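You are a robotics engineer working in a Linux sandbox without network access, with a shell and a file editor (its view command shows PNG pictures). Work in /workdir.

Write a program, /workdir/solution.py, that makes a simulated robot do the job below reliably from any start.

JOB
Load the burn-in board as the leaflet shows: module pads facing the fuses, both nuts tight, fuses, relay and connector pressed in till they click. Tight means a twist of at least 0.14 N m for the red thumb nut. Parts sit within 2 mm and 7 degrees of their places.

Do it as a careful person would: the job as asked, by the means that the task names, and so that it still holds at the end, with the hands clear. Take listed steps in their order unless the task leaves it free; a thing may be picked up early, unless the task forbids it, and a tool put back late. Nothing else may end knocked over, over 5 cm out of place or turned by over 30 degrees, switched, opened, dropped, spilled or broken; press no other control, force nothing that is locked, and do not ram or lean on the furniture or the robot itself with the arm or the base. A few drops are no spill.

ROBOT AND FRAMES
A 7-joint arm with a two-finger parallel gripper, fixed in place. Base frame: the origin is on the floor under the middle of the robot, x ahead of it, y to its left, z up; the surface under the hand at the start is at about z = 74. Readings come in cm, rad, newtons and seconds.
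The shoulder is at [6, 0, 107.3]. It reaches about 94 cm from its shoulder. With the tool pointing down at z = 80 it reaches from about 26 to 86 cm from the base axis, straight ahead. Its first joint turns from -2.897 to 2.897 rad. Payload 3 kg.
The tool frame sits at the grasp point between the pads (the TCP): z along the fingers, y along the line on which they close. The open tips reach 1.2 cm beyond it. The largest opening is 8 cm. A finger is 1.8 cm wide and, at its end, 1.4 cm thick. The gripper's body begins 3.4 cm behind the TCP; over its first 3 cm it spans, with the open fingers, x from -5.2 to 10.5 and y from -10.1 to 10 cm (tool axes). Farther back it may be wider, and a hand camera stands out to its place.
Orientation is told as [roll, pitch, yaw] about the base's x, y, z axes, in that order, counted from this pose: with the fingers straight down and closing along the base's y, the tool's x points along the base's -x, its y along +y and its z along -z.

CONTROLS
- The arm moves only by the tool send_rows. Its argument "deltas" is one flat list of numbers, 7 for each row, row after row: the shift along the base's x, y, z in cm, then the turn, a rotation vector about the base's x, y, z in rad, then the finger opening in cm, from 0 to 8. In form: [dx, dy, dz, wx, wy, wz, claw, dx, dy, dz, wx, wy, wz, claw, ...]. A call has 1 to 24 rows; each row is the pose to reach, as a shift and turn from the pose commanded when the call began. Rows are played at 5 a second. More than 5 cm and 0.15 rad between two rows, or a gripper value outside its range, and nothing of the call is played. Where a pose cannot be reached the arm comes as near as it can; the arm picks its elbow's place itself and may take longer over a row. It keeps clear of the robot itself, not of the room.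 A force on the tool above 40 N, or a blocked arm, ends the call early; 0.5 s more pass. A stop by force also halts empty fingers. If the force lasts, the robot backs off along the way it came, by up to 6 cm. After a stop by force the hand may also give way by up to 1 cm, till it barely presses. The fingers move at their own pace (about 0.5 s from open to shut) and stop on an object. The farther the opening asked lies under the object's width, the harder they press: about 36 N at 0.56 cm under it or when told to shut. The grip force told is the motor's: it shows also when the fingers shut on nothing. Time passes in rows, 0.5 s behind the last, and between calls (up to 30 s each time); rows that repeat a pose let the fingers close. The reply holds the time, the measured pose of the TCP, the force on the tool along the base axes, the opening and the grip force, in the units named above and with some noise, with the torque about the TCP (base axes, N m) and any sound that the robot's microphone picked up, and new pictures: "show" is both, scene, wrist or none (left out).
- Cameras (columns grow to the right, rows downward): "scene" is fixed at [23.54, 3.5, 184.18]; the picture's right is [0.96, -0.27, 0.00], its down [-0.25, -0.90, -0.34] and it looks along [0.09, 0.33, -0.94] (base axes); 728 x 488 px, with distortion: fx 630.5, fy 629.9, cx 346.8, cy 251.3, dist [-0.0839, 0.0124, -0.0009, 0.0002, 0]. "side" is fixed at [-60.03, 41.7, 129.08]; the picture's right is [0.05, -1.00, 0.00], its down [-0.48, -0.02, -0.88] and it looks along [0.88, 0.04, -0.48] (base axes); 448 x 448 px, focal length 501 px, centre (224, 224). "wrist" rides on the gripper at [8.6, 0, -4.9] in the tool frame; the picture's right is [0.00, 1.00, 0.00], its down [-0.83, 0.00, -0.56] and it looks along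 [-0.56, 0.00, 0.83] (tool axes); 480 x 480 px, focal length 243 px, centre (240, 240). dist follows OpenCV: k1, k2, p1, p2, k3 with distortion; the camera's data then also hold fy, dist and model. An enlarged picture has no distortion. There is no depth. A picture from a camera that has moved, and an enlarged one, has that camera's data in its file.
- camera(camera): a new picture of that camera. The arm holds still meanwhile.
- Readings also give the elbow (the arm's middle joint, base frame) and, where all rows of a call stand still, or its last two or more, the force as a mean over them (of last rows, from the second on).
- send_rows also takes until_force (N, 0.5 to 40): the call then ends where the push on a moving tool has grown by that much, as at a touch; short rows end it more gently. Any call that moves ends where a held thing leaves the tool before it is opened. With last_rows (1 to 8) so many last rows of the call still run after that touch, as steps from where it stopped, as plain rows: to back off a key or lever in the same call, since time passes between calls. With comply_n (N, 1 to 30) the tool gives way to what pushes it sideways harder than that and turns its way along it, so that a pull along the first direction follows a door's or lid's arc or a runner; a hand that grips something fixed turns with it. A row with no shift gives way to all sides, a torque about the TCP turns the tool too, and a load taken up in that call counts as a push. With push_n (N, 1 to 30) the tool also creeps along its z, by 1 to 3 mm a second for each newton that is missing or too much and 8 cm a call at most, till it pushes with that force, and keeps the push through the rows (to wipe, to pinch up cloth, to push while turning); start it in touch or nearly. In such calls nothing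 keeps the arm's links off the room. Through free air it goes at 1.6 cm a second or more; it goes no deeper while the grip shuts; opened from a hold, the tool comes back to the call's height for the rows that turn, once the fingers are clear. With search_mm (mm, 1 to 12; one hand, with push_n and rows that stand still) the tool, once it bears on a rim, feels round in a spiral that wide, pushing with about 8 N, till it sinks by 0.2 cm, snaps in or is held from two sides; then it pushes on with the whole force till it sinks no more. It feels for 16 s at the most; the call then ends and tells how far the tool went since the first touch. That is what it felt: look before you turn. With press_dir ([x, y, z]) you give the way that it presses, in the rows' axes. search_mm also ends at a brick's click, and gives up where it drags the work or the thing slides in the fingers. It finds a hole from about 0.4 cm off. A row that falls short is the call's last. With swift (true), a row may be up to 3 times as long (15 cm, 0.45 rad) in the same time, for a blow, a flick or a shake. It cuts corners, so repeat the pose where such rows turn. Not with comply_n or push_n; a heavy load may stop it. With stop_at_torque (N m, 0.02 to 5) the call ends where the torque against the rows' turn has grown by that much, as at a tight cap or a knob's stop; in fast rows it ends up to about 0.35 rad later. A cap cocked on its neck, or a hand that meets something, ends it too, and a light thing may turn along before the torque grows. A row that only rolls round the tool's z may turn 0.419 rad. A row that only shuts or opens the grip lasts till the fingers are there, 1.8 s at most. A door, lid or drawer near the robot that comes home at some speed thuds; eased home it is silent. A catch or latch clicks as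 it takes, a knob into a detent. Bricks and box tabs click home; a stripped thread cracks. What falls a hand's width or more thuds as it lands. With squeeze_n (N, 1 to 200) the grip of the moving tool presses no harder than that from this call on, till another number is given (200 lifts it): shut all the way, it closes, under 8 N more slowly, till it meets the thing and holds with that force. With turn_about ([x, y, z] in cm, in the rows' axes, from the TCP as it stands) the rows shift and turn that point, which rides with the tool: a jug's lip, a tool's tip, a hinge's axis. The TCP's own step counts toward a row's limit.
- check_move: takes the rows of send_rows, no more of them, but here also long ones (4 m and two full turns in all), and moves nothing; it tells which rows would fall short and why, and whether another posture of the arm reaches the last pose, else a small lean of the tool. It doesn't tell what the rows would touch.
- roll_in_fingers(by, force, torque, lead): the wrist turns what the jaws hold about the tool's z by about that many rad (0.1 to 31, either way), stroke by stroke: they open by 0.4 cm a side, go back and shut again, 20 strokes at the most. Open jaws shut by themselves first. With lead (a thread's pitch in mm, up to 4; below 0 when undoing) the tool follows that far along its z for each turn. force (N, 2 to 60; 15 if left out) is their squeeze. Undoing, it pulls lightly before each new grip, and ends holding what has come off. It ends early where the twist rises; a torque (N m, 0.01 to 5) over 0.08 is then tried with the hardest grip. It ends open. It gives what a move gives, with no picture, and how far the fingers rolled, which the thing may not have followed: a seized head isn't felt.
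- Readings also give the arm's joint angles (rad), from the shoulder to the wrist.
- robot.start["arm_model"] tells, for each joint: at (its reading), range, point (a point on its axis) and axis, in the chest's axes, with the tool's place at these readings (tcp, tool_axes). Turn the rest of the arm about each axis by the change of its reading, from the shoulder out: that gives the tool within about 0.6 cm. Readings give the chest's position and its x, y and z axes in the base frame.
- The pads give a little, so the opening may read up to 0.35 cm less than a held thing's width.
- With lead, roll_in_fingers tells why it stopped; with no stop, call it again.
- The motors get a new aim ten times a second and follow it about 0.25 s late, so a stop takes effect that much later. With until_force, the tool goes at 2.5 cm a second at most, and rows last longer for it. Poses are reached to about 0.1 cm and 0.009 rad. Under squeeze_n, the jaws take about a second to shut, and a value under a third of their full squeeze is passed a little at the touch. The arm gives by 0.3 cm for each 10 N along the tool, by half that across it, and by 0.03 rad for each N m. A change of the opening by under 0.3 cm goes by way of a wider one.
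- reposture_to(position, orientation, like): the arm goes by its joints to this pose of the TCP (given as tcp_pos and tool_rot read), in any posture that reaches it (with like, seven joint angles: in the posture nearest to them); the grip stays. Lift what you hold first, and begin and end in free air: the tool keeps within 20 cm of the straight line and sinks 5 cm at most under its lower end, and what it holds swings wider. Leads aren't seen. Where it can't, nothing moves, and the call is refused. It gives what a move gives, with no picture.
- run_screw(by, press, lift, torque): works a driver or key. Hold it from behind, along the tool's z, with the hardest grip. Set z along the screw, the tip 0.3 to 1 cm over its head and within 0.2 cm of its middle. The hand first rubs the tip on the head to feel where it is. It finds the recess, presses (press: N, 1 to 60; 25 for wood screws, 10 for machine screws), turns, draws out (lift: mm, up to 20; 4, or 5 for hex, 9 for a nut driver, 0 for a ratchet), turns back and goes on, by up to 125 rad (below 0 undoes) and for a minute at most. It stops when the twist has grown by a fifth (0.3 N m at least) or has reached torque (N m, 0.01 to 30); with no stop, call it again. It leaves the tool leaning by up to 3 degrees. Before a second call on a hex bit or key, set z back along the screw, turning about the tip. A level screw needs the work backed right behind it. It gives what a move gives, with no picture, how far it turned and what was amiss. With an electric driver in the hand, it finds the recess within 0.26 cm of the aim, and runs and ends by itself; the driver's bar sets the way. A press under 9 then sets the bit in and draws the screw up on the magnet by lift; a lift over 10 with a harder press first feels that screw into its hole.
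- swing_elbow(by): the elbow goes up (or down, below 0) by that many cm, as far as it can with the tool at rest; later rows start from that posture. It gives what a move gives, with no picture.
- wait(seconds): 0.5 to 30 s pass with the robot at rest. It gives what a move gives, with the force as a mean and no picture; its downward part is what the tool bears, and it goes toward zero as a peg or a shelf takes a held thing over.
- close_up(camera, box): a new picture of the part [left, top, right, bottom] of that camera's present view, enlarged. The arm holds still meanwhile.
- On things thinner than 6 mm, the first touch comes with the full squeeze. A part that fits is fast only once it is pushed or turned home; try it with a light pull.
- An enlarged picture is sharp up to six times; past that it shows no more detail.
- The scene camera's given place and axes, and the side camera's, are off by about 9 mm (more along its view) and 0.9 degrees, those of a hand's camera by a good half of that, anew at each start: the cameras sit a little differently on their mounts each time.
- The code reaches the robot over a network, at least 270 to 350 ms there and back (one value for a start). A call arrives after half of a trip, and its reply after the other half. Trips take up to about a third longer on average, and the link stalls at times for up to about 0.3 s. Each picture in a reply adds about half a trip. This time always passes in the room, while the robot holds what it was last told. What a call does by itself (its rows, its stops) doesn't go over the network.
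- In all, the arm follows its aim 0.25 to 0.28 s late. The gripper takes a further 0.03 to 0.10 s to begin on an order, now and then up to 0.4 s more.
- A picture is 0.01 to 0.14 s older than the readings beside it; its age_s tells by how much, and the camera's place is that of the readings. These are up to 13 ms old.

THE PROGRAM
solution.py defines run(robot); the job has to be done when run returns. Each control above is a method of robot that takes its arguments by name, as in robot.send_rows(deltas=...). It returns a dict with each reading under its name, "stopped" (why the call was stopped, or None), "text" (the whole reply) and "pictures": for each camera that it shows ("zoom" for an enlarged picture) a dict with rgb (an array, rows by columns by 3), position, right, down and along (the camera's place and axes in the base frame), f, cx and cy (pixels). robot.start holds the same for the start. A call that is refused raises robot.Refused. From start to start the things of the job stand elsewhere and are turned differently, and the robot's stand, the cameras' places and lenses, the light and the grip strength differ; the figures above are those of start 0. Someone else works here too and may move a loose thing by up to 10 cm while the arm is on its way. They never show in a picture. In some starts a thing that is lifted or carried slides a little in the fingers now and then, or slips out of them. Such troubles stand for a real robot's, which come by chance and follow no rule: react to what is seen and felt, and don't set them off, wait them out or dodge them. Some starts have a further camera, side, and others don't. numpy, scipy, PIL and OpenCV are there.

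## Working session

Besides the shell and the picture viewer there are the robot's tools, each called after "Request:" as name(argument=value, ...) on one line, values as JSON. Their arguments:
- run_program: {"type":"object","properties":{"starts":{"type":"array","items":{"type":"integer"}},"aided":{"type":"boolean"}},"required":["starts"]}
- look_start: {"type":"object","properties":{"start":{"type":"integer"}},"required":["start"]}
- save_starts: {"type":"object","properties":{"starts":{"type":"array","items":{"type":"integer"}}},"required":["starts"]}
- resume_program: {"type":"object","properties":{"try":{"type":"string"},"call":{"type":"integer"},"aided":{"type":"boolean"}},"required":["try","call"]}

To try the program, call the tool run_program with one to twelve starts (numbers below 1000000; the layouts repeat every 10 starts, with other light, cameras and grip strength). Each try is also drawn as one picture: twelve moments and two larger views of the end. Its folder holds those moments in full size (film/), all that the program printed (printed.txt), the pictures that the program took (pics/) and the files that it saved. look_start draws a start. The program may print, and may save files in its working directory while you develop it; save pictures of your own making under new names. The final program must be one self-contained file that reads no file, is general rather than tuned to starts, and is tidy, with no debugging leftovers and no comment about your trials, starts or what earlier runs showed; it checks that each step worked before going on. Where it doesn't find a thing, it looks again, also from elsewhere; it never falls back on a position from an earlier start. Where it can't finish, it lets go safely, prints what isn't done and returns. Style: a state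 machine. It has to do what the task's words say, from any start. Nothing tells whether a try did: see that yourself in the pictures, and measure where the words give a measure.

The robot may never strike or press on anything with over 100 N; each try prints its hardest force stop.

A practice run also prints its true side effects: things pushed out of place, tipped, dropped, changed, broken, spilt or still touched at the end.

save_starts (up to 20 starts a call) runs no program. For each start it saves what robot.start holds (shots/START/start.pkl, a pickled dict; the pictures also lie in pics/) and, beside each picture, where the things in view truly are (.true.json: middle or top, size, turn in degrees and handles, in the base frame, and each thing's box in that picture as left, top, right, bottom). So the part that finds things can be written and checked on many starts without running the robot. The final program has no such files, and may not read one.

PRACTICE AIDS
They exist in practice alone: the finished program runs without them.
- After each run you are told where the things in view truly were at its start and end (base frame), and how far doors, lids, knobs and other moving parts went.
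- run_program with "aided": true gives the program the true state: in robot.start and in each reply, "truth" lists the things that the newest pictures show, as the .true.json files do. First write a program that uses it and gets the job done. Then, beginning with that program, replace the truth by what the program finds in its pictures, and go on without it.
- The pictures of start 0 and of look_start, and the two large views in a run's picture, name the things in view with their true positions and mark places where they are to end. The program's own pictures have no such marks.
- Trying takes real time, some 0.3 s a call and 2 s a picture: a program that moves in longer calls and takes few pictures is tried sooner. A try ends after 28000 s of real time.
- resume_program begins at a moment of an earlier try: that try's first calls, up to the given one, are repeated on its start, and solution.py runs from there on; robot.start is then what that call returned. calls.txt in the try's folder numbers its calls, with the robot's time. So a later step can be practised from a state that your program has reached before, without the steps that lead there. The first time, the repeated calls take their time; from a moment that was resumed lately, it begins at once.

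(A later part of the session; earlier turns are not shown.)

```bash
cd /workdir; cat src/45_plan.py; cat dev/hook.py; cat dev/l.sh; cat dev/build.py; cat dev/st.py
```

```text
# ------------------------------------------------------------------------------------ planning

PLAY = 0.7  # how much wider than a part the fingers open
MAX_LEAN = 62 * DEG
STAGING_MIDDLE, STAGING_HALF = (0, -3), (48, 14)  # the part of the table to lay things down on
HAND = np.concatenate([
    Shape(box("", 0, 0, 4.0, 20.4, -5.0, -3.4), box("", 0, 0, 6.4, 20.6, -10, -5.0), box("", -4.4, 0, 2.4, 7, -8.4, -4.5),
          box("", 6, 0, 7, 3, -10, -8), rod("", 0, 0, 10, -26, -10)).surface(1.0),
    CAMERA @ Shape(box("", 0, 0.58, 2.5, 2.75, -3.6, -0.9)).surface(0.7)])
WRIST = unit(Shape(box("", 0, 0, 2, 2, -1, 1)).surface(0.5)) * 7

# Ways to bear on a hold: the room kept round the fingers, their shift along the tool's x, and a cost.
STANCES = [(margin, shift, extra + 0.6 * abs(shift))
           for margin, extra in ((0.35, 0), (0.15, 1)) for shift in (0, 0.3, -0.3, 0.6, -0.6, 0.9, -0.9)]

# The tool's pose in the part's frame, what it bears on, and where the part is to go.
Move = namedtuple("Move", "grasp hold target cost")


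@lru_cache(maxsize=None)
def finger_points(*widths):
    return np.concatenate([fingers(width).surface(0.3) for width in widths])


@lru_cache(maxsize=None)
def approaches(kind):
    """All the holds and tool orientations, in the part's frame, that a kind of part can be taken with."""
    pairs = [(hold, turn(hold.axis * angle) @ np.c_[hold.across, closing, np.cross(hold.across, closing)])
             for hold in kind.holds for closing in (hold.axis, -hold.axis) for angle in np.arange(0, 360, 3) * DEG]
    return [hold for hold, _ in pairs], np.array([rot for _, rot in pairs])


def weakness(hold, grasp):
    """A cost for the pads bearing on too little of the part."""
    cover = hold.cover(grasp)
    if hold.round:
        return np.inf if cover < 0.55 else 0
    return np.inf if cover * hold.area < 0.08 else max(0.35 / (cover * hold.area) - 0.5, 0)


class Planner:
    """Chooses grasps, viewpoints and routes that the arm reaches and that touch nothing."""

    def __init__(self, kinematics, terrain):
        self.kinematics, self.terrain = kinematics, terrain
        self.solved = {}

    def joints(self, tool):
        """The joint angles that reach a tool pose with the wrist clear of everything, or None."""
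        key = (*np.round(tool.pos / 1.5), *np.round(tool.rot[:, 1:].ravel() * 30))
        if key not in self.solved:
            joints = self.kinematics.solve(tool)
            if joints is not None and self.terrain.intrusion(WRIST + self.kinematics.forward(joints)[1][4], 2) > 0:
                joints = None
            self.solved[key] = joints
        return self.solved[key]

    def reaches(self, tool):
        """Whether the arm can come straight down to a pose."""
        return all(self.joints(tool.raised(height)) is not None for height in (0, 4.5, 9))

    def headroom(self, tool, margin, cargo=()):
        """How far the hand, at any opening, and what it carries stay over the things below."""
        points = np.concatenate([HAND, finger_points(0, 3, 6, 8)[::3], np.reshape(cargo, (-1, 3))])
        return -self.terrain.intrusion(tool @ points, margin)

    def vantage(self, point, poses):
        """The first of some poses that is free and in reach, swung about a point as far as needed."""
        axis = unit(np.cross(point - self.kinematics.shoulder, EZ)) * np.sign(self.kinematics.distance(point) - 45)
        for yaw in (0, 0.7, -0.7, 1.5, -1.5, 2.3, -2.3, np.pi):
            for lean in (0, 10, 20, 30, 42):
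                for pose in poses:
                    pose = pose.swung(turn(axis * lean * DEG) @ turn(EZ * yaw), point)
                    if self.headroom(pose, 0.8) > 1.5 and self.joints(pose) is not None:
                        return pose
        return None

    def backed_off(self, kind, hold, grasp, pose, margin):
        """A grasp drawn up along the pads till the hand is clear with the part at a pose."""
        tool = pose @ grasp
        lift = max(self.terrain.intrusion(tool @ finger_points(hold.width, hold.width + PLAY), margin) + kind.clearance,
                   self.terrain.intrusion(tool @ HAND, 0.8) + 0.4, 0)
        up = pose.rot[2] - grasp.rot[:, 1] * (pose.rot[2] @ grasp.rot[:, 1])
        return grasp.shifted(up * lift / (up @ up))

    def options(self, kind, pose, targets, facing, max_lean):
        """(cost, approach, target, stance) numbers for a move, cheapest first, before any check for room."""
        holds, rots = approaches(kind)
        ups = np.array([target.rot[2] for target, _ in targets])
        homeward = np.array([unit((self.kinematics.shoulder - target.pos) * (1, 1, 0)) @ target.rot for target, _ in targets])
        pick = np.arccos(np.clip(-rots[:, :, 2] @ pose.rot[2], -1, 1))[:, None]
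        place = np.arccos(np.clip(-rots[:, :, 2] @ ups.T, -1, 1))
        costs = (np.array([hold.cost for hold in holds]) + 0.15 * (1 - rots[:, :, 0] @ (facing @ pose.rot)))[:, None]
        costs = costs + pick + 1.3 * place + 0.1 * (1 - rots[:, :, 0] @ homeward.T) + [cost for _, cost in targets]
        costs[(pick > MAX_LEAN) | (place > max_lean)] = np.inf
        costs = costs[..., None] + [stance[2] for stance in STANCES]
        order = np.flatnonzero(np.isfinite(costs))
        order = order[np.argsort(costs.flat[order])]
        return zip(costs.flat[order], *np.unravel_index(order, costs.shape))

    def plan(self, kind, pose, targets, facing, max_lean=MAX_LEAN, sway=0.0):
        """The best move of a part to one of some (pose, cost) targets, or None.

        `facing` is the direction in which the tool's x had best point at the pick.
        """
        holds, rots = approaches(kind)
        best, picks = None, {}
        for cost, approach, number, stance in self.options(kind, pose, targets, facing, max_lean):
            limit = best.cost - 0.05 if best else np.inf
            if cost >= limit:
                break
            hold, target = holds[approach], targets[number][0]
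            if (approach, stance) not in picks:
                picks[approach, stance] = self.pick(kind, hold, rots[approach], pose, *STANCES[stance][:2])
            grasp, weak = picks[approach, stance]
            if cost + weak >= limit:
                continue
            pointing = (target @ grasp).rot[:, 2]
            ease = np.clip(angle_between(pointing, -EZ) - 30 * DEG, 0, sway)
            if ease:
                target = kind.swayed(target, turn(unit(np.cross(pointing, -EZ)) * ease))
            grasp = self.backed_off(kind, hold, grasp, target, 0.15)
            cost += weakness(hold, grasp)
            if cost < limit and self.reaches(target @ grasp):
                if self.backed_off(kind, hold, grasp, pose, 0.15).step_to(grasp)[:3] @ pose.rot[2] > -0.02:
                    best = Move(grasp, hold, target, cost)
        return best

    def pick(self, kind, hold, rot, pose, margin, shift):
        """The deepest grasp from one direction on a part where it lies, and a cost for its weakness."""
        grasp = self.backed_off(kind, hold, Pose(hold.centre + rot @ (shift, 0, PAD / 2 - TIP), rot), pose, margin)
        weak = weakness(hold, grasp)
        return grasp, weak if weak < np.inf and self.reaches(pose @ grasp) else np.inf

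    def pinching(self, kind, pose, targets):
        """The move that takes a flat fuse by its top end, to be set in once it is swung upright; or None."""
        hold, moves = kind.holds[0], []
        for grasp in (same @ PINCH @ spin for same in kind.symmetries for spin in kind.symmetries):
            tool, swung = pose @ grasp, grasp.swung(align(grasp.rot[:, 2], -EZ), PIVOT)
            if angle_between(tool.rot[:, 2], -EZ) > 0.2 or not self.reaches(tool):
                continue
            if np.linalg.norm(self.backed_off(kind, hold, grasp, pose, 0.2).pos - grasp.pos) < 0.08:
                for target, _ in targets:
                    # The blade, which now points the way the pads have turned it, has to face the plate.
                    if (target @ swung).rot[:, 0] @ targets[0][0].rot[:, 1] * grasp.rot[2, 0] < 0 and self.reaches(target @ swung):
                        moves.append(Move(grasp, hold, target, 1 - grasp.rot[2, 0]))
        return min(moves, key=lambda move: move.cost, default=None)

    def spots(self):
        """A few places on the table, roomy and in easy reach, to lay a part down on."""
        table, step = self.terrain.table, 5
        room = cv2.distanceTransform(np.uint8(self.terrain.heights < 0.05), cv2.DIST_L2, 3)[::step, ::step]
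        flat = np.moveaxis(np.indices(room.shape), 0, -1) * step * Terrain.CELL + Terrain.CORNER
        points = table @ np.dstack([flat, np.zeros(room.shape)])
        reach = np.linalg.norm((points - self.kinematics.shoulder)[..., :2], axis=-1)
        merit = np.minimum(room * Terrain.CELL, 5.5) - 0.08 * np.abs(reach - 50) - 0.01 * np.abs(flat[..., 0])
        merit[(np.abs(flat - STAGING_MIDDLE) > STAGING_HALF).any(-1) | (room * Terrain.CELL < 3)] = -np.inf
        for _ in range(3):
            best = np.unravel_index(merit.argmax(), merit.shape)
            if merit[best] > -np.inf:
                yield points[best]
            merit[np.linalg.norm(flat - flat[best], axis=-1) < 12] = -np.inf

    def staging(self, kind, pose, facing):
        """A move that rests a part as usual in the open, or else lays it so that this can follow."""
        table, spots = self.terrain.table, list(self.spots())
        for rest in kind.rests[:1] + sorted(kind.rests[1:], key=tilt):
            for spot in spots:
                outward = unit((spot - self.kinematics.shoulder) * (1, 1, 0))
                staged = [kind.resting(table.rot @ turn(EZ * yaw) @ rest, spot) for yaw in kind.yaws(rest, 30 * DEG)]
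                # The hand leans best towards the robot, so a lying part's top is to point away from it.
                targets = [(place @ same, 3 * (1 - place.rot[:, 2] @ outward)) for place in staged for same in kind.symmetries]
                move = self.plan(kind, pose, targets, facing, sway=kind.sway)
                if move:
                    return move
        return None

    def route(self, start, goal, cargo):
        """Waypoints between two: up as far as needed, across clear of the leaflet and the arm's base, and down."""
        table, shoulder, found = self.terrain.table, self.kinematics.shoulder, []
        middle = Waypoint(*((a + b) / 2 for a, b in zip(start, goal)))
        depth = (table.inv @ middle.pos)[1]
        least = min(40, np.linalg.norm(start.pos - goal.pos))
        for shift in {0, np.clip(depth + 2, 0, 12), np.clip(depth + 12, 0, 25)}:
            via = middle.pos - shift * table.rot[:, 1]
            via += unit((via - shoulder) * (1, 1, 0)) * max(least - self.kinematics.distance(via), 0)
            path = [start, goal] if np.allclose(via, middle.pos) else [start, middle._replace(pos=via), goal]
            needed = [(pose.pos[2], 1.2 - self.headroom(pose, 2, cargo)) for pose in rows_through(path)]
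            cruise = max((z + lift for z, lift in needed if lift > 0), default=0)
            path = [start, *(point.at_least(cruise) for point in path), goal]
            found.append((len(rows_through(path)), shift, path))
        return min(found)[2]
import pickle,time,io,base64,traceback,builtins,zlib
_G={id(o):(n,) for n,o in list(globals().items()) if isinstance(o,(Shape,Kind))}
for _i,_k in enumerate(KINDS):
    _G[id(_k)]=('K',_i); _G[id(_k.shape)]=('KS',_i)
    for _j,_h in enumerate(_k.holds): _G[id(_h)]=('H',_i,_j)
for _i,_s in enumerate(STEPS): _G[id(_s)]=('S',_i)
def _back(t):
    return KINDS[t[1]] if t[0]=='K' else KINDS[t[1]].shape if t[0]=='KS' else KINDS[t[1]].holds[t[2]] if t[0]=='H' else STEPS[t[1]] if t[0]=='S' else globals()[t[0]]
class _P(pickle.Pickler):
    def persistent_id(s,o):
        if isinstance(o,type) and globals().get(o.__name__) is o: return (o.__name__,)
        if isinstance(o,(Terrain,Planner)) or o is _S.get('robot',0): return ('_NONE',)
        return _G.get(id(o))
    def reducer_override(s,o):
        if isinstance(o,tuple) and hasattr(o,'_fields'): return type(o),tuple(o)
        if type(o).__name__ in('Pose','Part','World','Arm','Job','Kinematics','Shape','Move') and not isinstance(o,type):
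            d=dict(o.__dict__)
            if isinstance(o,Arm): d['reading']={k:v for k,v in d['reading'].items() if k not in('pictures','arm_model')}
            return object.__new__,(type(o),),d
        return NotImplemented
class _U(pickle.Unpickler):
    def persistent_load(s,t): return _back(t)
_NONE=None; _S={'n':0,'pics':0,'bad':0}; _LOG=[]; _ST=[]
def _dumps(o):
    b=io.BytesIO(); _P(b,4).dump(o); return b.getvalue()
def _loads(b): return _U(io.BytesIO(b)).load()
def log(*a): _LOG.append(' '.join(str(x) for x in a))
def print(*a): log('   >',*a); builtins.print(*[str(x)[-300:] for x in a])
class _Robot:
    def __init__(s,r): s._r=r; s.start=r.start; s.Refused=r.Refused
    def __getattr__(s,name):
        def f(**k):
            job=_S.get('job'); opts={a:(np.round(b,2).tolist() if not isinstance(b,str) else b) for a,b in k.items() if a not in('deltas','box','camera')}
            try: r=getattr(s._r,name)(**k)
            except s._r.Refused as e:
                log('   REFUSED',name,opts,e); raise
            _S['n']+=1
            if name in('camera','close_up'):
                _S['pics']+=1; _ST.append(('pic',_S['n'],_S['pics'],_S.get('state'),_dumps(job))); log(f"   {_S['n']} pic {_S['pics']}")
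            elif 'tcp_pos' in r and job:
                B=job.world.board if job.world else Pose(); d=np.reshape(k.get('deltas',[0]*7),(-1,7))
                extra={a:b for a,b in r.items() if a not in('stopped','clock','tcp_pos','tool_rot','ft_force','ft_torque','width','finger_force','joint angles','elbow','chest position','chest axes','text','pictures','mean force','truth') and not a.startswith(('joints allow','stopped in','stops so far'))}
                log(f"   {_S['n']} t{r['clock']:.0f}",name if name!='send_rows' else f"r{len(d)} {(d[-1,:3]@B.rot).round(2).tolist()}"+(f' yaw {d[-1,5]:.1f}' if abs(d[-1,5])>.2 else ''),opts or '','->',('err '+str(((r['tcp_pos']+job.arm.bias-job.seated.pos)@B.rot).round(2).tolist()) if _S['state'] in('insert','tighten','press') and job.held is not None else (B.inv@(r['tcp_pos']+job.arm.bias)).round(2).tolist()),'F',(np.array(r.get('mean force',r['ft_force']))@B.rot).round(1).tolist(),'w',r['width'],*(('Tz',r['ft_torque'][2],'q7',r['joint angles'][6]) if _S['state'] in('run_down','tighten','reach_nut') else ()),(r['stopped'] or '').replace('the force on the tool changed by as much as was asked','TOUCH')[:150].split('; the commanded')[0],extra or '')
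            return r
        return f
def _wrap(name):
    f=getattr(Job,name)
    def g(self):
        _S['state']=name; _ST.append(('state',_S['n'],_S['pics'],name,_dumps(self))); t=time.process_time()
        log(f"== {name} @{_S['n']} {self.slot.name if self.slot else ''} w{time.time()-_S['t0']:.0f}")
        if STOP(self,name): return None
        try: return f(self)
        except (Setback,_S['robot'].Refused) as e: 
            log('   SETBACK',e); _S['bad']+=1; k=self.slot.name if self.slot else ''; _S[k]=_S.get(k,0)+1; raise
        finally:
            B=self.world.board if self.world else Pose(); p=self.part
            if name in('inspect','verify','carry','lay_down','swing_upright') and p: log('   part',(B.inv@p.middle).round(2).tolist(),'tilt',round(tilt(p.pose.rot)/DEG,1),'share',round(getattr(p,'share',0),2),getattr(p,'snap',''),*(('board',round(getattr(self.world,'share',0),2),((B.pos-self.world.table.pos)@B.rot)[:2].round(2)) if name!='inspect' else ()))
            if name=='inspect' and self.move:
                m=self.move; log('   move',self.onward.__name__,'cost',round(m.cost,2),'lean',[round(angle_between((q@m.grasp).rot[:,2],-EZ)/DEG) for q in (p.pose,m.target)],'area',round(m.hold.cover(m.grasp)*m.hold.area,2),'tool',(B.inv@p.pose@m.grasp).pos.round(2).tolist(),(B.inv@m.target@m.grasp).pos.round(2).tolist())
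            if name=='survey': log('   missing',[k.name for k in KINDS if self.world.missing(k)],'mount',Pose().step_to(self.arm.mount).round(4),'board',B.pos.round(2),round(heading(B.rot[:,0])/DEG,2),'bias',self.arm.bias.round(3))
            if time.process_time()-t>4: log('   cpu',round(time.process_time()-t,1))
    g.__name__=name; setattr(Job,name,g)
def GIVEUP(job,name,each=2,early=4,total=9):
    k=job.slot.name if job.slot else ''
    if name=='choose' and (getattr(job.slot,'clicks',0) or k in('hood 6','module 6')) and _S.get(k,0)>=each: job.done.setdefault(k,None); k=='module 6' and job.done.setdefault('hood 6',None)
    return _S.get(k,0)>=early or _S['bad']>=total
def STOP(job,name): return False
RESUME=None
def PREP(job): pass
_STATES='find_board calibrate survey look_nearby choose inspect pick work_loose lay_down swing_upright carry follow_board insert start_nut reach_nut run_down tighten press verify recover put_back review finish nudge clear_way'.split()
def run(robot):
    for n in _STATES:
        if hasattr(Job,n): _wrap(n)
    rob=_S['robot']=_Robot(robot); t0=_S['t0']=time.time()
    if RESUME:
        _S['n'],name,b=RESUME; job=_loads(zlib.decompress(base64.b64decode(b))); job.arm.robot=rob
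        if job.world and 'table' not in job.world.__dict__: job.world.table=job.world.board.raised(-BOARD_HEIGHT)
        if job.world: job.world.ground=job.world.lay_ground(); job.replan(job.part if job.held is not None else None)
        state=getattr(job,name)
    else: job=Job(rob); state=job.find_board
    _S['job']=job
    try:
        state=PREP(job) or state; job.run(state)
    except Exception: log(traceback.format_exc()); print(traceback.format_exc()[-1200:])
    print('real',round(time.time()-t0),'sim',job.arm.reading['clock'],'calls',_S['n'],'pics',_S['pics'],'done',len(job.done))
    open('log.txt','w').write('\n'.join(_LOG)+'\n'); pickle.dump(_ST,open('states.pkl','wb'))
#!/bin/bash
# l.sh RUN FROM TO [width]
sed -n "/$2/,/$3/p" /workdir/runs/$1*/log.txt | grep -E "^(==|   [0-9]|   part|   move|   SET|   REF|   > [a-z]+ [-0-9])" | grep -v -E " pic [0-9]+$|^== choose" | sed 's/{.until_force.: \([0-9.]*\)}/u\1/; s/, /,/g; s/\[0.0,0.0,0.0\]//; s/\[0.0,0.0,/[z/; s/stopped in row [0-9]*: //; s/ -> / /; s/  */ /g; s/{.stop_at_torque.: 0.12}/SAT/; s/^ [0-9]* t/ t/' | cut -c1-${4:-130}
"""build.py [dev] [stop=EXPR] [resume=RUN:CALL] [extra.py ...]"""
import sys,glob,pickle,zlib,base64
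s=''.join(open(f).read().strip('\n')+'\n\n\n' for f in sorted(glob.glob('/workdir/src/*.py'))).rstrip()+'\n'
if sys.argv[1:]: s+='\n\n'+open('/workdir/dev/hook.py').read()
for f in sys.argv[1:]:
    if f.startswith('stop='): s+=f'\ndef STOP(job,name): return {f[5:]}\n'
    elif f.startswith('resume='):
        r,c=f[7:].split(':')[:2]; d=glob.glob(f'/workdir/runs/{r}*')[0]; L=[e for e in pickle.load(open(d+'/states.pkl','rb')) if e[0]=='state' and e[1]==int(c)]
        e=([e for e in L if e[3]==f[7:].split(':')[-1]] or L)[0]; print(d,e[3])
        s+=f'\nRESUME=({e[1]},{e[3]!r},{base64.b64encode(zlib.compress(e[4]))!r})\n'
    elif f!='dev': s+='\n\n'+open(f).read()
compile(s,'solution.py','exec'); open('/workdir/solution.py','w').write(s)
from common import *
import json
from PIL import Image
exec(open('/workdir/dev/hook.py').read(),globals())
def rdir(run): return glob.glob(f'/workdir/runs/{run}*')[0]
def entries(run): return pickle.load(open(rdir(run)+'/states.pkl','rb'))
def revive(e,full=True):
    j=_loads(e[4])
    if j.world and 'table' not in j.world.__dict__: j.world.table=j.world.board.raised(-BOARD_HEIGHT)
    if j.world and full: j.world.ground=j.world.lay_ground(); j.replan()
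    return j
def state(run,call,name=None): return revive([e for e in entries(run) if e[0]=='state' and e[1]==call and name in(None,e[3])][0])
def pics(run,names=None,full=False):
    """(entry, job, view) for each picture"""
    F=[f for f in sorted(glob.glob(rdir(run)+'/pics/*.json')) if '/000_' not in f and 'true' not in f]; E=[e for e in entries(run) if e[0]=='pic']
    for e,f in zip(E,F[len(F)-len(E):]):
        if names and e[3] not in names: continue
        j=revive(e,full); d=json.load(open(f)); d['rgb']=np.array(Image.open(f[:-5]+'.png').convert('RGB'))
        v=View(d,j.arm.mount,j.arm.gain); v.tool=v.told@CAMERA.inv; v.blockers=[(fingers(j.arm.width),v.tool)]; yield e,j,v
```

```bash
cd /workdir; dev/l.sh 020 "== insert @631" "== finish" 170 | head -190
```

```text
== insert @631 orange fuse w1930
 t1259 r3 [-0.31,0.5,-0.82] u5 err [-0.12,0.09,0.93] F [0.1,-0.8,-0.5] w 1.8 
 t1260 r1 [0.09,-0.06,0.01] err [-0.01,0.14,0.94] F [-0.0,0.6,0.2] w 1.8 
 t1261 r1 [0.01,-0.1,0.0] err [-0.06,-0.04,0.94] F [-0.1,-0.1,-0.6] w 1.8 
 t1262 r1 [0.04,0.03,0.0] err [0.03,0.05,1.02] F [0.1,-0.2,-0.7] w 1.8 
 t1264 r7 [z-1.22] u5 err [-0.04,0.06,0.51] F [-0.2,-0.4,-1.7] w 1.8 TOUCH 
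 t1270 r4 {'push_n': 8,'search_mm': 4,'press_dir': [0,0,-1]} err [-0.08,0.05,0.09] F [0.3,0.1,7.2] w 1.8 it sank and bears again,or is held from two sides {'the tool went
== press @637 orange fuse w1969
 t1272 r8 [z-1.6] u22 err [-0.07,0.22,-0.12] F [1.1,-0.3,4.1] w 1.8 TOUCH 
 t1274 r8 [z-1.6] u32 err [-0.08,0.19,-0.17] F [3.7,-3.2,8.9] w 1.8 TOUCH 
 t1276 r6 [z0.5] u2 err [-0.08,0.19,-0.17] F [2.2,-2.4,3.4] w 1.8 TOUCH 
 t1278 r1 [-5.87,-5.47,2.71] F [-0.0,0.2,-0.0] w 2.57 
 t1280 r5 [z5.5] [-5.99,-5.51,8.26] F [0.1,-1.2,-0.2] w 2.57 
== verify @642 orange fuse w1992
 part [-5.88,-5.57,1.17] tilt 0.0 share 1.0 [-0.08 0.03 0. ] board 1.0 [ 0.14 -0.33]
== inspect @643 red fuse w1993
 t1284 r12 [48.02,0.36,1.96] yaw -0.5 [42.0,-4.84,9.89] F [-0.8,-0.0,-1.0] w 7.98 
 t1286 r3 [-3.41,-6.15,-4.92] [38.91,-11.05,4.98] F [1.0,-0.1,0.3] w 7.98 
 part [38.72,-11.21,-0.69] tilt 90.0 share 0.88 0.03 0.035
 move lay_down cost 4.88 lean [24,24] area 0.11 tool [38.5,-10.82,0.72] [-10.28,-14.12,0.22]
== pick @647 red fuse w2002
 t1293 r12 [-0.28,0.3,-1.8] yaw 1.0 [38.44,-10.95,3.35] F [-0.2,0.4,-0.8] w 2.56 
 t1294 r2 [0.02,0.04,-1.51] [38.47,-10.82,1.89] F [-0.3,-0.3,1.3] w 2.56 
 t1295 r2 [z-0.87] u4 [38.41,-10.9,0.98] F [-0.5,0.3,0.7] w 2.56 
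 t1297 r2 [z-0.31] u3 [38.41,-10.91,0.7] F [0.3,-0.1,-0.5] w 2.56 
 t1298 r1 [38.42,-10.92,0.7] F [-0.0,-0.0,0.0] w 1.78 
 t1299 r3 [z2.0] [38.42,-10.96,2.7] F [-0.8,0.2,0.1] w 1.78 
== lay_down @653 red fuse w2010
 t1304 r18 [-48.74,-3.32,0.57] yaw 0.6 [-10.09,-14.09,3.21] F [0.9,0.1,-0.3] w 1.78 
 t1307 r6 [-0.02,-0.11,-2.76] u3 [-10.29,-14.23,0.5] F [0.4,-0.4,0.7] w 1.78 
 t1308 r1 [0.13,0.03,-0.03] [-10.21,-14.19,0.53] F [-0.0,0.1,-0.9] w 1.78 
 t1310 r11 [z-1.5] u2 [-10.16,-14.26,0.05] F [-0.4,-0.2,0.6] w 1.78 TOUCH 
 t1311 r1 [-10.14,-14.27,0.05] F [-0.0,0.3,0.2] w 2.6 
 t1313 r5 [z5.5] [-10.15,-14.32,5.4] F [-0.2,-0.0,-0.5] w 2.6 
 part [-9.95,-14.4,-1.09] tilt 90.1 share 0.78 [ 0.1 0.02 -0.27] [-0. 0.11 -0. ] board 1.0 [ 0.14 -0.33]
== inspect @660 red fuse w2023
 t1318 r20 [5.06,-2.84,3.37] yaw 2.5 [-5.11,-17.14,8.93] F [0.1,-0.6,-0.2] w 7.98 
 t1320 r6 [1.27,-0.71,0.84] yaw 0.6 [-3.72,-17.82,9.72] F [-0.4,-0.1,0.2] w 7.98 
 t1322 r3 [-6.15,3.41,-4.99] [-9.95,-14.41,4.68] F [-0.2,0.5,-0.1] w 7.98 
 part [-9.88,-14.43,-1.19] tilt 90.0 share 0.97 0.02 0.028
 move swing_upright cost 0.0 lean [0,90] area 0.39 tool [-10.72,-13.97,-0.2] [-1.8,-4.61,2.13]
== pick @665 red fuse w2033
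 t1326 r2 [-0.78,0.43,-2.19] [-10.68,-13.91,2.46] F [0.1,0.0,-0.4] w 2.57 
 t1327 r2 [-0.01,-0.02,-1.47] [-10.77,-13.92,1.03] F [-0.7,0.2,-0.2] w 2.57 
 t1328 r2 [z-0.93] u4 [-10.86,-13.98,0.22] F [0.2,0.8,0.4] w 2.57 
 t1330 r3 [z-0.47] u3 [-10.74,-13.93,-0.25] F [-0.0,0.2,-0.2] w 2.57 TOUCH 
 t1331 r1 [-10.73,-13.93,-0.25] F [-0.1,0.4,-0.0] w 1.8 
 t1333 r3 [z2.0] [-10.83,-13.86,1.74] F [0.1,-0.9,0.7] w 1.8 
== swing_upright @671 red fuse w2042
 t1338 r20 [4.16,5.56,5.22] yaw -2.3 [-6.73,-8.38,6.94] F [0.1,0.4,0.3] w 1.8 
 t1342 r15 [3.43,4.58,0.24] yaw -1.9 [-3.15,-3.77,7.35] F [-0.4,-0.0,-0.5] w 1.8 
 t1344 r1 [0.03,0.01,-1.68] {'squeeze_n': 3} [-3.29,-3.77,5.73] F [-0.1,-0.3,-0.4] w 1.87 
 t1346 r5 [-0.0,0.01,-1.3] u8 [-3.32,-3.79,4.34] F [-0.9,1.0,-0.3] w 1.87 
 t1348 r4 [0.0,1.15,0.0] u8 [-3.16,-2.63,4.23] F [0.8,0.4,-0.1] w 1.87 
 t1350 r3 [-0.0,0.05,0.7] u8 [-3.13,-2.5,5.04] F [0.4,0.0,-0.6] w 1.88 
 t1351 r3 [0.0,0.25,0.8] u8 [-3.19,-2.42,5.72] F [z-0.4] w 1.88 
 t1353 r3 [0.0,0.65,0.45] u8 [-3.25,-1.71,6.24] F [-0.3,0.5,-0.6] w 1.88 
 t1354 r4 [-0.0,-0.9,0.05] u8 [-3.2,-2.5,6.26] F [0.7,-0.1,0.9] w 1.88 
 t1356 r2 {'squeeze_n': 200} [-3.16,-2.61,6.25] F [0.2,0.2,0.2] w 1.82 
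 part [-3.19,-2.81,6.47] tilt 88.8 share 1.0 [ 0.03 0.01 -0.03] [0. 0.027 0. ] board 0.91 [ 0.15 -0.33]
== carry @682 red fuse w2071
 t1357 r2 [1.35,-3.5,-0.06] [-2.07,-5.98,6.09] F [0.8,0.1,0.1] w 1.82 
 t1358 r2 [z-1.5] [-1.88,-5.96,4.64] F [-0.1,-0.5,-0.2] w 1.82 
 part [-2.34,-7.99,4.64] tilt 37.4 share 0.61 [ 2.52 0.44 -1.4 ] [ 0. -0.651 -0. ] board 0.74 [ 0.16 -0.33]
== insert @685 red fuse w2079
 t1362 r9 [0.53,2.0,-3.77] u5 err [-0.35,-1.55,3.7] F [-0.8,0.6,0.0] w 1.82 TOUCH 
 SETBACK the force on the tool changed by as much as was asked; the commanded pose now lies on the row's line,as far along as the tool got
== recover @686 red fuse w2087
 t1364 r9 [z2.5] u6 [-1.74,-5.61,6.18] F [-0.5,-0.3,-0.2] w 1.82 
== put_back @687 red fuse w2092
 t1369 r20 [-5.34,-6.66,-0.51] yaw 2.5 [-6.94,-12.32,5.69] F [-0.0,0.8,-0.1] w 1.82 
 t1373 r16 [-3.7,-1.75,-2.87] yaw 1.7 [-10.82,-13.97,2.74] F [-0.5,0.8,0.9] w 1.82 
 t1375 r5 [0.07,0.04,-2.49] u3 [-10.72,-13.95,1.4] F [1.3,0.1,-0.7] w 1.82 TOUCH 
 t1376 r1 [-10.65,-13.89,1.4] F [-0.2,0.1,-0.0] w 2.59 
 t1378 r5 [z5.5] [-10.64,-13.88,7.08] F [0.6,0.4,-0.4] w 2.59 
== look_nearby @692 red fuse w2106
 t1383 r20 [-1.28,1.1,15.75] yaw -2.8 [-11.92,-12.69,22.71] F [0.2,0.5,-1.6] w 7.98 
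 t1385 r6 [-0.32,0.27,3.94] yaw -0.7 [-12.32,-12.65,26.72] F [-1.1,-1.0,0.1] w 7.98 
== inspect @696 red fuse w2112
 t1391 r20 [6.35,-3.83,-13.57] yaw 2.8 [-5.95,-16.39,13.16] F [-0.2,-0.8,-0.1] w 7.98 
 t1393 r6 [1.59,-0.96,-3.39] yaw 0.7 [-4.27,-17.44,9.86] F [0.5,0.7,0.2] w 7.98 
 t1395 r3 [-6.17,3.38,-5.06] [-10.7,-13.98,4.88] F [-0.1,-0.6,-0.8] w 7.98 
 part [-10.5,-14.05,-1.19] tilt 90.0 share 0.96 0.03 0.024
 move swing_upright cost 0.0 lean [0,90] area 0.39 tool [-11.34,-13.59,-0.2] [-1.8,-4.61,2.13]
== pick @701 red fuse w2121
 t1399 r2 [-0.77,0.42,-2.19] [-11.42,-13.6,2.56] F [0.5,-0.2,-0.6] w 2.63 
 t1400 r2 [0.03,0.0,-1.51] [-11.24,-13.53,1.13] F [0.0,-0.3,-0.7] w 2.63 
 t1401 r1 [-0.07,-0.04,-0.07] [-11.29,-13.56,1.05] F [0.5,-1.1,-0.2] w 2.63 
 t1402 r2 [z-0.95] u4 [-11.27,-13.57,-0.01] F [-0.4,0.4,0.1] w 2.63 
 t1403 r2 [z-0.24] u3 [-11.25,-13.58,-0.23] F [0.4,0.6,-0.1] w 2.63 
 t1404 r1 [-11.25,-13.58,-0.22] F [-0.1,0.2,0.2] w 1.79 
 t1406 r3 [z2.0] [-11.3,-13.48,1.65] F [-0.9,-0.6,0.0] w 1.79 
== swing_upright @708 red fuse w2127
 t1411 r20 [4.53,5.45,5.21] yaw -2.3 [-6.81,-8.09,6.83] F [-0.7,-0.3,0.9] w 1.79 
 t1415 r15 [3.73,4.49,0.26] yaw -1.9 [-3.01,-3.69,7.3] F [-0.5,0.2,0.3] w 1.79 
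 t1417 r1 [-0.12,-0.03,-1.6] {'squeeze_n': 3} [-3.19,-3.69,5.74] F [0.1,-0.1,-0.1] w 1.87 
 t1419 r5 [0.1,0.0,-1.36] u8 [-2.99,-3.51,4.21] F [0.6,-0.1,-0.3] w 1.87 
 t1421 r4 [-0.0,1.15,0.0] u8 [-3.03,-2.43,4.2] F [-0.2,-0.4,0.7] w 1.87 
 t1423 r3 [0.0,0.05,0.7] u8 [-3.03,-2.44,4.91] F [-0.1,-0.2,-0.9] w 1.9 
 t1424 r3 [0.0,0.25,0.8] u8 [-3.1,-2.12,5.65] F [-0.1,-0.5,-2.3] w 1.91 
 t1426 r3 [0.0,0.65,0.45] u8 [-3.15,-1.52,6.1] F [-0.3,-0.0,-0.1] w 1.9 
 t1427 r4 [-0.0,-0.9,0.05] u8 [-3.09,-2.51,6.31] F [-0.3,0.9,0.7] w 1.9 
 t1429 r2 {'squeeze_n': 200} [-3.11,-2.52,6.31] F [-0.0,0.0,0.0] w 1.79 
 part [-3.06,-2.78,6.33] tilt 88.6 share 0.98 [ 0.02 0.01 -0.03] [ 0. 0.027 -0. ] board 0.91 [ 0.17 -0.37]
== carry @719 red fuse w2155
 t1430 r2 [1.35,-3.5,-0.06] [-1.71,-5.88,6.27] F [0.1,-0.2,0.6] w 1.79 
 t1431 r2 [z-1.5] [-1.62,-5.85,4.73] F [0.6,0.4,0.6] w 1.79 
 part [-1.62,-5.77,2.95] tilt 16.0 share 0.9 [0.26 0.01 0.36] [-0. -0.279 -0. ] board 0.85 [ 0.15 -0.34]
== insert @722 red fuse w2163
 t1434 r3 [-0.17,0.67,-0.87] u5 err [-0.12,-0.06,1.03] F [0.0,-0.1,-0.1] w 1.79 
 t1435 r1 [0.08,0.04,-0.06] err [-0.02,-0.03,0.9] F [-0.3,0.1,0.2] w 1.79 
 t1437 r6 [z-1.1] u5 err [-0.05,-0.0,0.52] F [-0.9,-0.3,-0.3] w 1.79 TOUCH 
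 t1444 r4 {'push_n': 8,'search_mm': 4,'press_dir': [0,0,-1]} err [0.12,0.16,0.02] F [-0.5,-0.2,7.1] w 1.79 it sank and bears again,or is held from two sides {'the tool we
== press @726 red fuse w2198
 t1447 r8 [z-1.6] u22 err [0.09,0.35,-0.25] F [-1.2,1.0,-0.6] w 1.79 TOUCH 
 t1449 r8 [z-1.6] u32 err [0.09,0.35,-0.26] F [-1.0,1.0,4.2] w 1.79 TOUCH 
 t1451 r6 [z0.5] u2 err [0.09,0.33,-0.25] F [-1.3,3.1,-1.1] w 1.79 TOUCH 
 t1452 r1 [-1.66,-5.05,2.64] F [-0.6,1.0,0.2] w 2.6 
 t1454 r5 [z5.5] [-1.71,-5.02,8.56] F [-2.0,0.7,0.4] w 2.6 
== verify @731 red fuse w2220
 part [-1.76,-5.56,1.17] tilt 0.0 share 0.97 [0.04 0.04 0. ] board 0.98 [ 0.16 -0.33]
== inspect @732 relay w2222
 t1458 r8 [28.26,-5.61,3.75] yaw -0.5 [26.76,-10.18,12.31] F [0.4,-0.7,-0.4] w 7.96 
 t1460 r3 [-3.22,-5.09,-5.22] [23.7,-15.44,6.82] F [0.3,0.6,0.3] w 7.96 
 part [23.16,-16.69,0.18] tilt 0.0 share 0.79 0.04 0.004
 move carry cost 0.49 lean [12,12] area 3.21 tool [23.19,-16.64,0.87] [3.6,-5.54,2.36]
== pick @736 relay w2230
 t1463 r2 [-0.3,-1.16,-1.39] [23.29,-16.7,5.43] F [-0.4,0.1,-0.6] w 3.28 
 t1464 r2 [-0.03,0.02,-1.5] [23.13,-16.74,3.86] F [-0.1,-0.1,-0.7] w 3.28 
 t1465 r1 [0.04,0.07,0.05] [23.13,-16.73,3.87] F [0.3,0.7,-0.2] w 3.28 
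 t1466 r1 [0.04,0.07,0.04] [23.19,-16.61,3.98] F [0.3,0.3,-0.5] w 3.28 
 t1468 r6 [z-2.81] u4 [23.1,-16.71,1.16] F [-0.8,-0.1,-0.4] w 3.28 
 t1470 r2 [z-0.34] u3 [22.94,-16.65,0.84] F [-0.3,-0.3,-1.3] w 3.28 
 t1471 r1 [22.94,-16.66,0.84] F [0.2,-0.0,-0.1] w 2.57 
 t1472 r3 [z2.0] [23.06,-16.65,2.9] F [0.3,1.0,-0.7] w 2.57 
== carry @744 relay w2243
 t1475 r7 [-19.67,10.83,3.21] yaw 0.5 [3.25,-6.0,6.26] F [-0.2,0.7,-0.4] w 2.57 
 t1476 r2 [z-1.5] [3.37,-5.95,4.71] F [0.1,-1.1,-0.2] w 2.57 
 part [3.32,-5.92,4.1] tilt 1.7 share 0.88 [ 0.02 0.02 -0.01] [ 0. 0.03 -0. ] board 0.87 [ 0.14 -0.32]
== insert @747 relay w2255
 t1478 r3 [0.25,0.3,-1.37] u5 err [-0.01,-0.06,1.03] F [-0.0,0.3,-0.4] w 2.57 
 t1479 r1 [0.01,0.04,0.0] err [-0.07,0.03,0.88] F [0.7,0.5,-0.4] w 2.57 
 t1480 r1 [0.05,-0.02,0.11] err [0.07,0.04,0.99] F [-0.7,0.1,-1.0] w 2.57 
 t1481 r1 [-0.05,-0.03,0.03] err [0.03,-0.06,1.09] F [0.0,-0.6,0.5] w 2.57 
 t1483 r7 [z-1.29] u5 err [0.05,-0.08,0.79] F [-0.6,-2.5,-0.3] w 2.57 TOUCH 
 t1491 r4 {'push_n': 8,'search_mm': 4,'press_dir': [0,0,-1]} err [-0.05,-0.05,0.31] F [0.7,-0.9,7.2] w 2.57 it sank and bears again,or is held from two sides {'the tool w
== press @753 relay w2309
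 t1493 r8 [z-1.6] u22 err [-0.06,-0.05,0.02] F [1.5,0.1,1.2] w 2.57 TOUCH {'heard': 'snap'}
 t1495 r8 [z-1.6] u32 err [-0.03,-0.0,-0.04] F [1.0,0.0,1.4] w 2.57 TOUCH 
 t1497 r6 [z0.5] u2 err [-0.04,-0.0,-0.04] F [0.4,0.0,-0.3] w 2.57 TOUCH 
 t1498 r1 [3.54,-5.59,2.27] F [0.0,-0.1,-0.1] w 3.26 
 t1500 r5 [z5.5] [3.59,-5.63,7.74] F [0.3,-0.1,-0.5] w 3.26 
== verify @758 relay w2333
 part [3.56,-5.62,1.66] tilt 0.0 share 0.89 [-0.04 -0.02 0. ] board 0.97 [ 0.14 -0.33]
== inspect @759 connector w2335
 t1504 r8 [28.12,7.81,4.18] [31.85,1.97,11.89] F [0.8,-0.2,0.2] w 8.0 
 t1506 r3 [-0.15,-6.94,-4.98] [31.62,-4.74,6.87] F [-0.1,0.7,-0.1] w 8.0 
 part [31.64,-4.88,0.38] tilt 0.0 share 0.96 0.05 0.040
 move carry cost 0.0 lean [0,0] area 2.17 tool [31.64,-4.88,1.33] [9.2,-5.6,2.3]
== pick @763 connector w2342
 t1509 r2 [0.03,-0.06,-1.76] [31.83,-4.89,5.09] F [-0.1,-0.1,-0.2] w 3.66 
 t1510 r2 [-0.06,0.0,-1.47] [31.65,-4.85,3.67] F [0.1,-0.6,-0.1] w 3.66 
 t1512 r5 [z-2.04] u4 [31.47,-4.94,1.68] F [-0.2,0.6,-0.8] w 3.66 
 t1513 r2 [z-0.4] u3 [31.47,-4.82,1.3] F [-0.2,-0.1,0.0] w 3.66 
 t1514 r1 [31.48,-4.82,1.31] F [0.3,-0.2,-0.0] w 2.93 
 t1516 r3 [z2.0] [31.44,-4.96,3.19] F [-0.2,-0.5,0.4] w 2.93 
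== carry @769 connector w2350
 t1518 r7 [-22.44,-0.66,2.89] [9.04,-5.45,6.12] F [-0.3,-0.0,-0.1] w 2.93 
 t1519 r2 [z-1.5] [8.9,-5.47,4.58] F [-0.6,-0.6,0.4] w 2.93 
 part [8.89,-5.29,3.7] tilt 17.9 share 0.83 [-0.25 0.04 -0.03] [-0. -0.314 -0. ] board 0.82 [ 0.17 -0.3 ]
== insert @772 connector w2356
 t1522 r3 [0.37,-0.0,-1.17] u5 err [0.04,-0.01,1.21] F [-0.9,0.1,-1.0] w 2.93 
 t1524 r8 [z-1.41] u5 err [0.12,-0.05,0.64] F [-0.6,1.7,1.0] w 2.93 TOUCH 
 t1535 r4 {'push_n': 8,'search_mm': 4,'press_dir': [0,0,-1]} err [-0.04,0.34,0.04] F [-1.4,1.7,7.3] w 2.93 it sank and bears again,or is held from two sides {'the tool we
== press @775 connector w2392
 t1537 r8 [z-1.6] u22 err [-0.06,0.35,0.06] F [0.8,-0.6,3.4] w 2.93 TOUCH 
 t1539 r8 [z-1.6] u32 err [-0.06,0.36,0.03] F [0.5,-1.8,2.9] w 2.93 TOUCH 
 t1541 r6 [z0.5] u2 err [-0.05,0.35,0.04] F [-0.1,-0.1,0.6] w 2.93 TOUCH 
 t1542 r1 [9.19,-5.15,2.3] F [0.1,-0.0,0.1] w 3.61 
 t1544 r5 [z5.5] [9.07,-5.19,7.74] F [-0.3,-0.2,0.4] w 3.61 
== verify @780 connector w2412
 SETBACK the part does not sit in its place
 part [9.2,-5.6,1.34] tilt 0.0 share 0.0 [0. 0. 0.] board 0.93 [ 0.2 -0.38]
== recover @781 connector w2413
 t1546 r1 [9.05,-5.07,7.7] F [-0.2,-0.0,0.1] w 4.34 
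 t1548 r6 [z4.0] u10 [9.09,-4.96,11.86] F [-0.1,-0.6,-1.0] w 4.34 
== look_nearby @783 connector w2416
 t1550 r5 [0.02,-0.56,17.1] yaw 0.2 [9.22,-5.68,28.87] F [-0.3,-0.8,0.2] w 7.99 
== survey @786 connector w2419
 t1553 r5 [-9.21,0.07,7.54] yaw -0.2 [-0.13,-5.63,36.26] F [0.3,-0.7,0.2] w 7.99 
```

```bash
cd /workdir; ls runs/020*; grep -n "heard\|snap" runs/020*/log.txt | cut -c1-200; dev/l.sh 020 "== carry @[0-9]* purple" "== inspect @[0-9]* orange" 170 | head -40; dev/l.sh 020 "== swing_upright @[0-9]* orange" "== insert @631" 170 | tail -18; cat runs/020*/printed.txt | tail -30 | cut -c1-400
```

```text
calls.txt
film
film.png
log.txt
pics
printed.txt
solution.py
states.pkl
882:   570 t1157 r8 [0.0, 0.0, -1.6] {'until_force': 32} -> err [-0.02, -0.06, -1.34] F [5.5, -8.0, 28.4] w 1.83  {'heard': 'snap'}
895:heard: snap
988:   637 t1270 r4 [0.0, 0.0, 0.0] {'push_n': 8, 'search_mm': 4, 'press_dir': [0, 0, -1]} -> err [-0.08, 0.05, 0.09] F [0.3, 0.1, 7.2] w 1.8 stopped in row 4: it sank and bears again, or is held from
1138:   726 t1444 r4 [0.0, 0.0, 0.0] {'push_n': 8, 'search_mm': 4, 'press_dir': [0, 0, -1]} -> err [0.12, 0.16, 0.02] F [-0.5, -0.2, 7.1] w 1.79 stopped in row 4: it sank and bears again, or is held f
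1204:   754 t1493 r8 [0.0, 0.0, -1.6] {'until_force': 22} -> err [-0.06, -0.05, 0.02] F [1.5, 0.1, 1.2] w 2.57 stopped in row 7: TOUCH {'heard': 'snap'}
1217:heard: snap
== carry @561 purple fuse w1754
 t1144 r3 [-6.65,-3.5,-0.06] [-9.67,-6.35,5.96] F [0.2,1.6,0.3] w 1.78 
 t1145 r2 [z-1.5] [-9.68,-6.26,4.57] F [-0.2,0.1,-0.1] w 1.78 
 part [-9.64,-5.5,2.27] tilt 8.8 share 0.72 [-0.43 -0.06 0.86] [ 0. 0.151 -0. ] board 0.84 [ 0.18 -0.29]
== insert @564 purple fuse w1765
 t1148 r2 [-0.15,-0.42,-0.32] u5 err [-0.04,0.08,0.97] F [-0.9,-0.0,-0.6] w 1.78 
 t1149 r1 [0.03,-0.05,-0.02] err [-0.05,0.07,0.99] F [-0.6,-0.8,-0.4] w 1.78 
 t1150 r1 [0.04,-0.05,-0.04] err [-0.01,-0.0,0.99] F [0.1,0.3,-0.7] w 1.78 
 t1152 r6 [z-1.19] u5 err [-0.01,0.07,-0.04] F [0.2,-0.5,3.7] w 1.78 
== press @568 purple fuse w1787
 t1154 r8 [z-1.6] u22 err [-0.03,-0.15,-0.61] F [1.1,-3.1,3.5] w 1.78 TOUCH 
 t1157 r8 [z-1.6] u32 err [-0.02,-0.06,-1.34] F [5.5,-8.0,28.4] w 1.83 {'heard': 'snap'}
 t1158 r6 [z0.5] u2 err [0.0,-0.08,-1.29] F [-2.1,-2.1,2.3] w 1.83 TOUCH 
 t1160 r1 [-9.77,-6.73,1.98] F [-0.4,-0.6,0.6] w 2.63 
 t1162 r5 [z5.5] [-9.85,-6.85,7.57] F [-0.1,-0.4,-0.1] w 2.63 
== verify @573 purple fuse w1815
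 part [-9.86,-5.62,1.17] tilt 0.0 share 1.0 [-0.06 -0.02 0. ] board 0.78 [ 0.19 -0.3 ]
== inspect @574 orange fuse w1817
== swing_upright @611 orange fuse w1881
 t1233 r20 [4.58,6.45,5.25] yaw -2.3 [-5.85,-7.48,6.91] F [0.3,-0.7,-0.4] w 1.8 
 t1236 r11 [2.7,3.79,0.2] yaw -1.4 [-3.13,-3.7,7.29] F [-0.3,-0.3,0.5] w 1.8 
 t1238 r1 [0.01,-0.02,-1.61] {'squeeze_n': 3} [-3.08,-3.75,5.57] F [0.2,-0.4,0.9] w 1.85 
 t1240 r5 [0.02,0.01,-1.34] u8 [-3.02,-3.59,4.26] F [0.5,0.3,0.2] w 1.85 
 t1242 r4 [-0.0,1.15,0.0] u8 [-3.01,-2.5,4.26] F [-0.1,0.5,0.3] w 1.85 
 t1245 r3 [-0.0,0.05,0.7] u8 [-3.07,-2.53,4.93] F [-0.5,0.7,-1.9] w 1.89 
 t1247 r3 [0.0,0.25,0.8] u8 [-3.12,-2.26,5.95] F [-0.5,-1.4,-1.3] w 1.9 
 t1249 r3 [-0.0,0.65,0.45] u8 [-3.05,-1.56,6.21] F [-0.8,-0.2,-0.3] w 1.89 
 t1251 r4 [-0.0,-0.9,0.05] u8 [-3.03,-2.5,6.21] F [0.5,0.7,-0.1] w 1.89 
 t1253 r2 {'squeeze_n': 200} [-3.04,-2.49,6.21] F [-0.1,0.1,-0.3] w 1.8 
 part [-3.15,-2.78,6.34] tilt 88.6 share 1.0 [ 0.05 0.02 -0.02] [ 0. 0.022 -0. ] board 0.93 [ 0.2 -0.36]
== carry @628 orange fuse w1921
 t1255 r2 [-2.65,-3.5,-0.06] [-5.52,-6.13,6.16] F [0.4,0.3,-0.2] w 1.8 
 t1256 r2 [z-1.5] [-5.5,-6.1,4.64] F [0.4,0.5,0.8] w 1.8 
 part [-5.48,-5.97,2.95] tilt 5.4 share 0.99 [ 0.15 -0. 0.29] [ 0. -0.098 -0. ] board 0.84 [ 0.18 -0.31]
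== insert @631 orange fuse w1930
stopped in row 8: the force on the tool changed by as much as was asked; the commanded pose now lies on the row's line, as far along as the tool got
red fuse: stopped in row 4: the force on the tool changed by as much as was asked; the commanded pose now lies on the row's line, as far along as the tool got
allow a turn about the tool's z of: [2.443, -4.712]
chest position: [0.0, -0.01, 107.3]
chest axes: [[1.0, 0.0, 0.0], [0.0, 1.0, 0.0], [0.0, 0.0, 1.0]]
stopped in row 7: the force on the tool changed by as much as was asked; the commanded pose now lies on the row's line, as far along as the tool got
urn about the tool's z of: [2.443, -4.712]
chest position: [-0.01, -0.01, 107.3]
chest axes: [[1.0, 0.0, 0.0001], [0.0, 1.0, 0.0], [-0.0001, 0.0, 1.0]]
stopped in row 8: the force on the tool changed by as much as was asked; the commanded pose now lies on the row's line, as far along as the tool got
 about the tool's z of: [0.873, -4.712]
chest position: [0.0, -0.01, 107.3]
chest axes: [[1.0, 0.0, 0.0], [0.0, 1.0, 0.0], [0.0, 0.0, 1.0]]
heard: snap
stopped in row 7: the force on the tool changed by as much as was asked; the commanded pose now lies on the row's line, as far along as the tool got
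allow a turn about the tool's z of: [0.873, -4.712]
chest position: [0.0, -0.01, 107.3]
chest axes: [[1.0, 0.0, 0.0], [0.0, 1.0, 0.0], [0.0, 0.0, 1.0]]
stopped in row 8: the force on the tool changed by as much as was asked; the commanded pose now lies on the row's line, as far along as the tool got
urn about the tool's z of: [2.618, -4.538]
chest position: [-0.01, -0.01, 107.3]
chest axes: [[1.0, 0.0, 0.0001], [0.0, 1.0, 0.0], [-0.0001, 0.0, 1.0]]
stopped in row 5: the force on the tool changed by as much as was asked; the commanded pose now lies on the row's line, as far along as the tool got
urn about the tool's z of: [2.618, -4.538]
chest position: [-0.01, -0.01, 107.3]
chest axes: [[1.0, 0.0, 0.0001], [0.0, 1.0, 0.0], [-0.0001, 0.0, 1.0]]
stopped in row 7: the force on the tool changed by as much as was asked; the commanded pose now lies on the row's line, as far along as the tool got
connector: the part does not sit in its place
connector: the part is not where it was seen
real 2473 sim 1597.8 calls 811 pics 213 done 24
```

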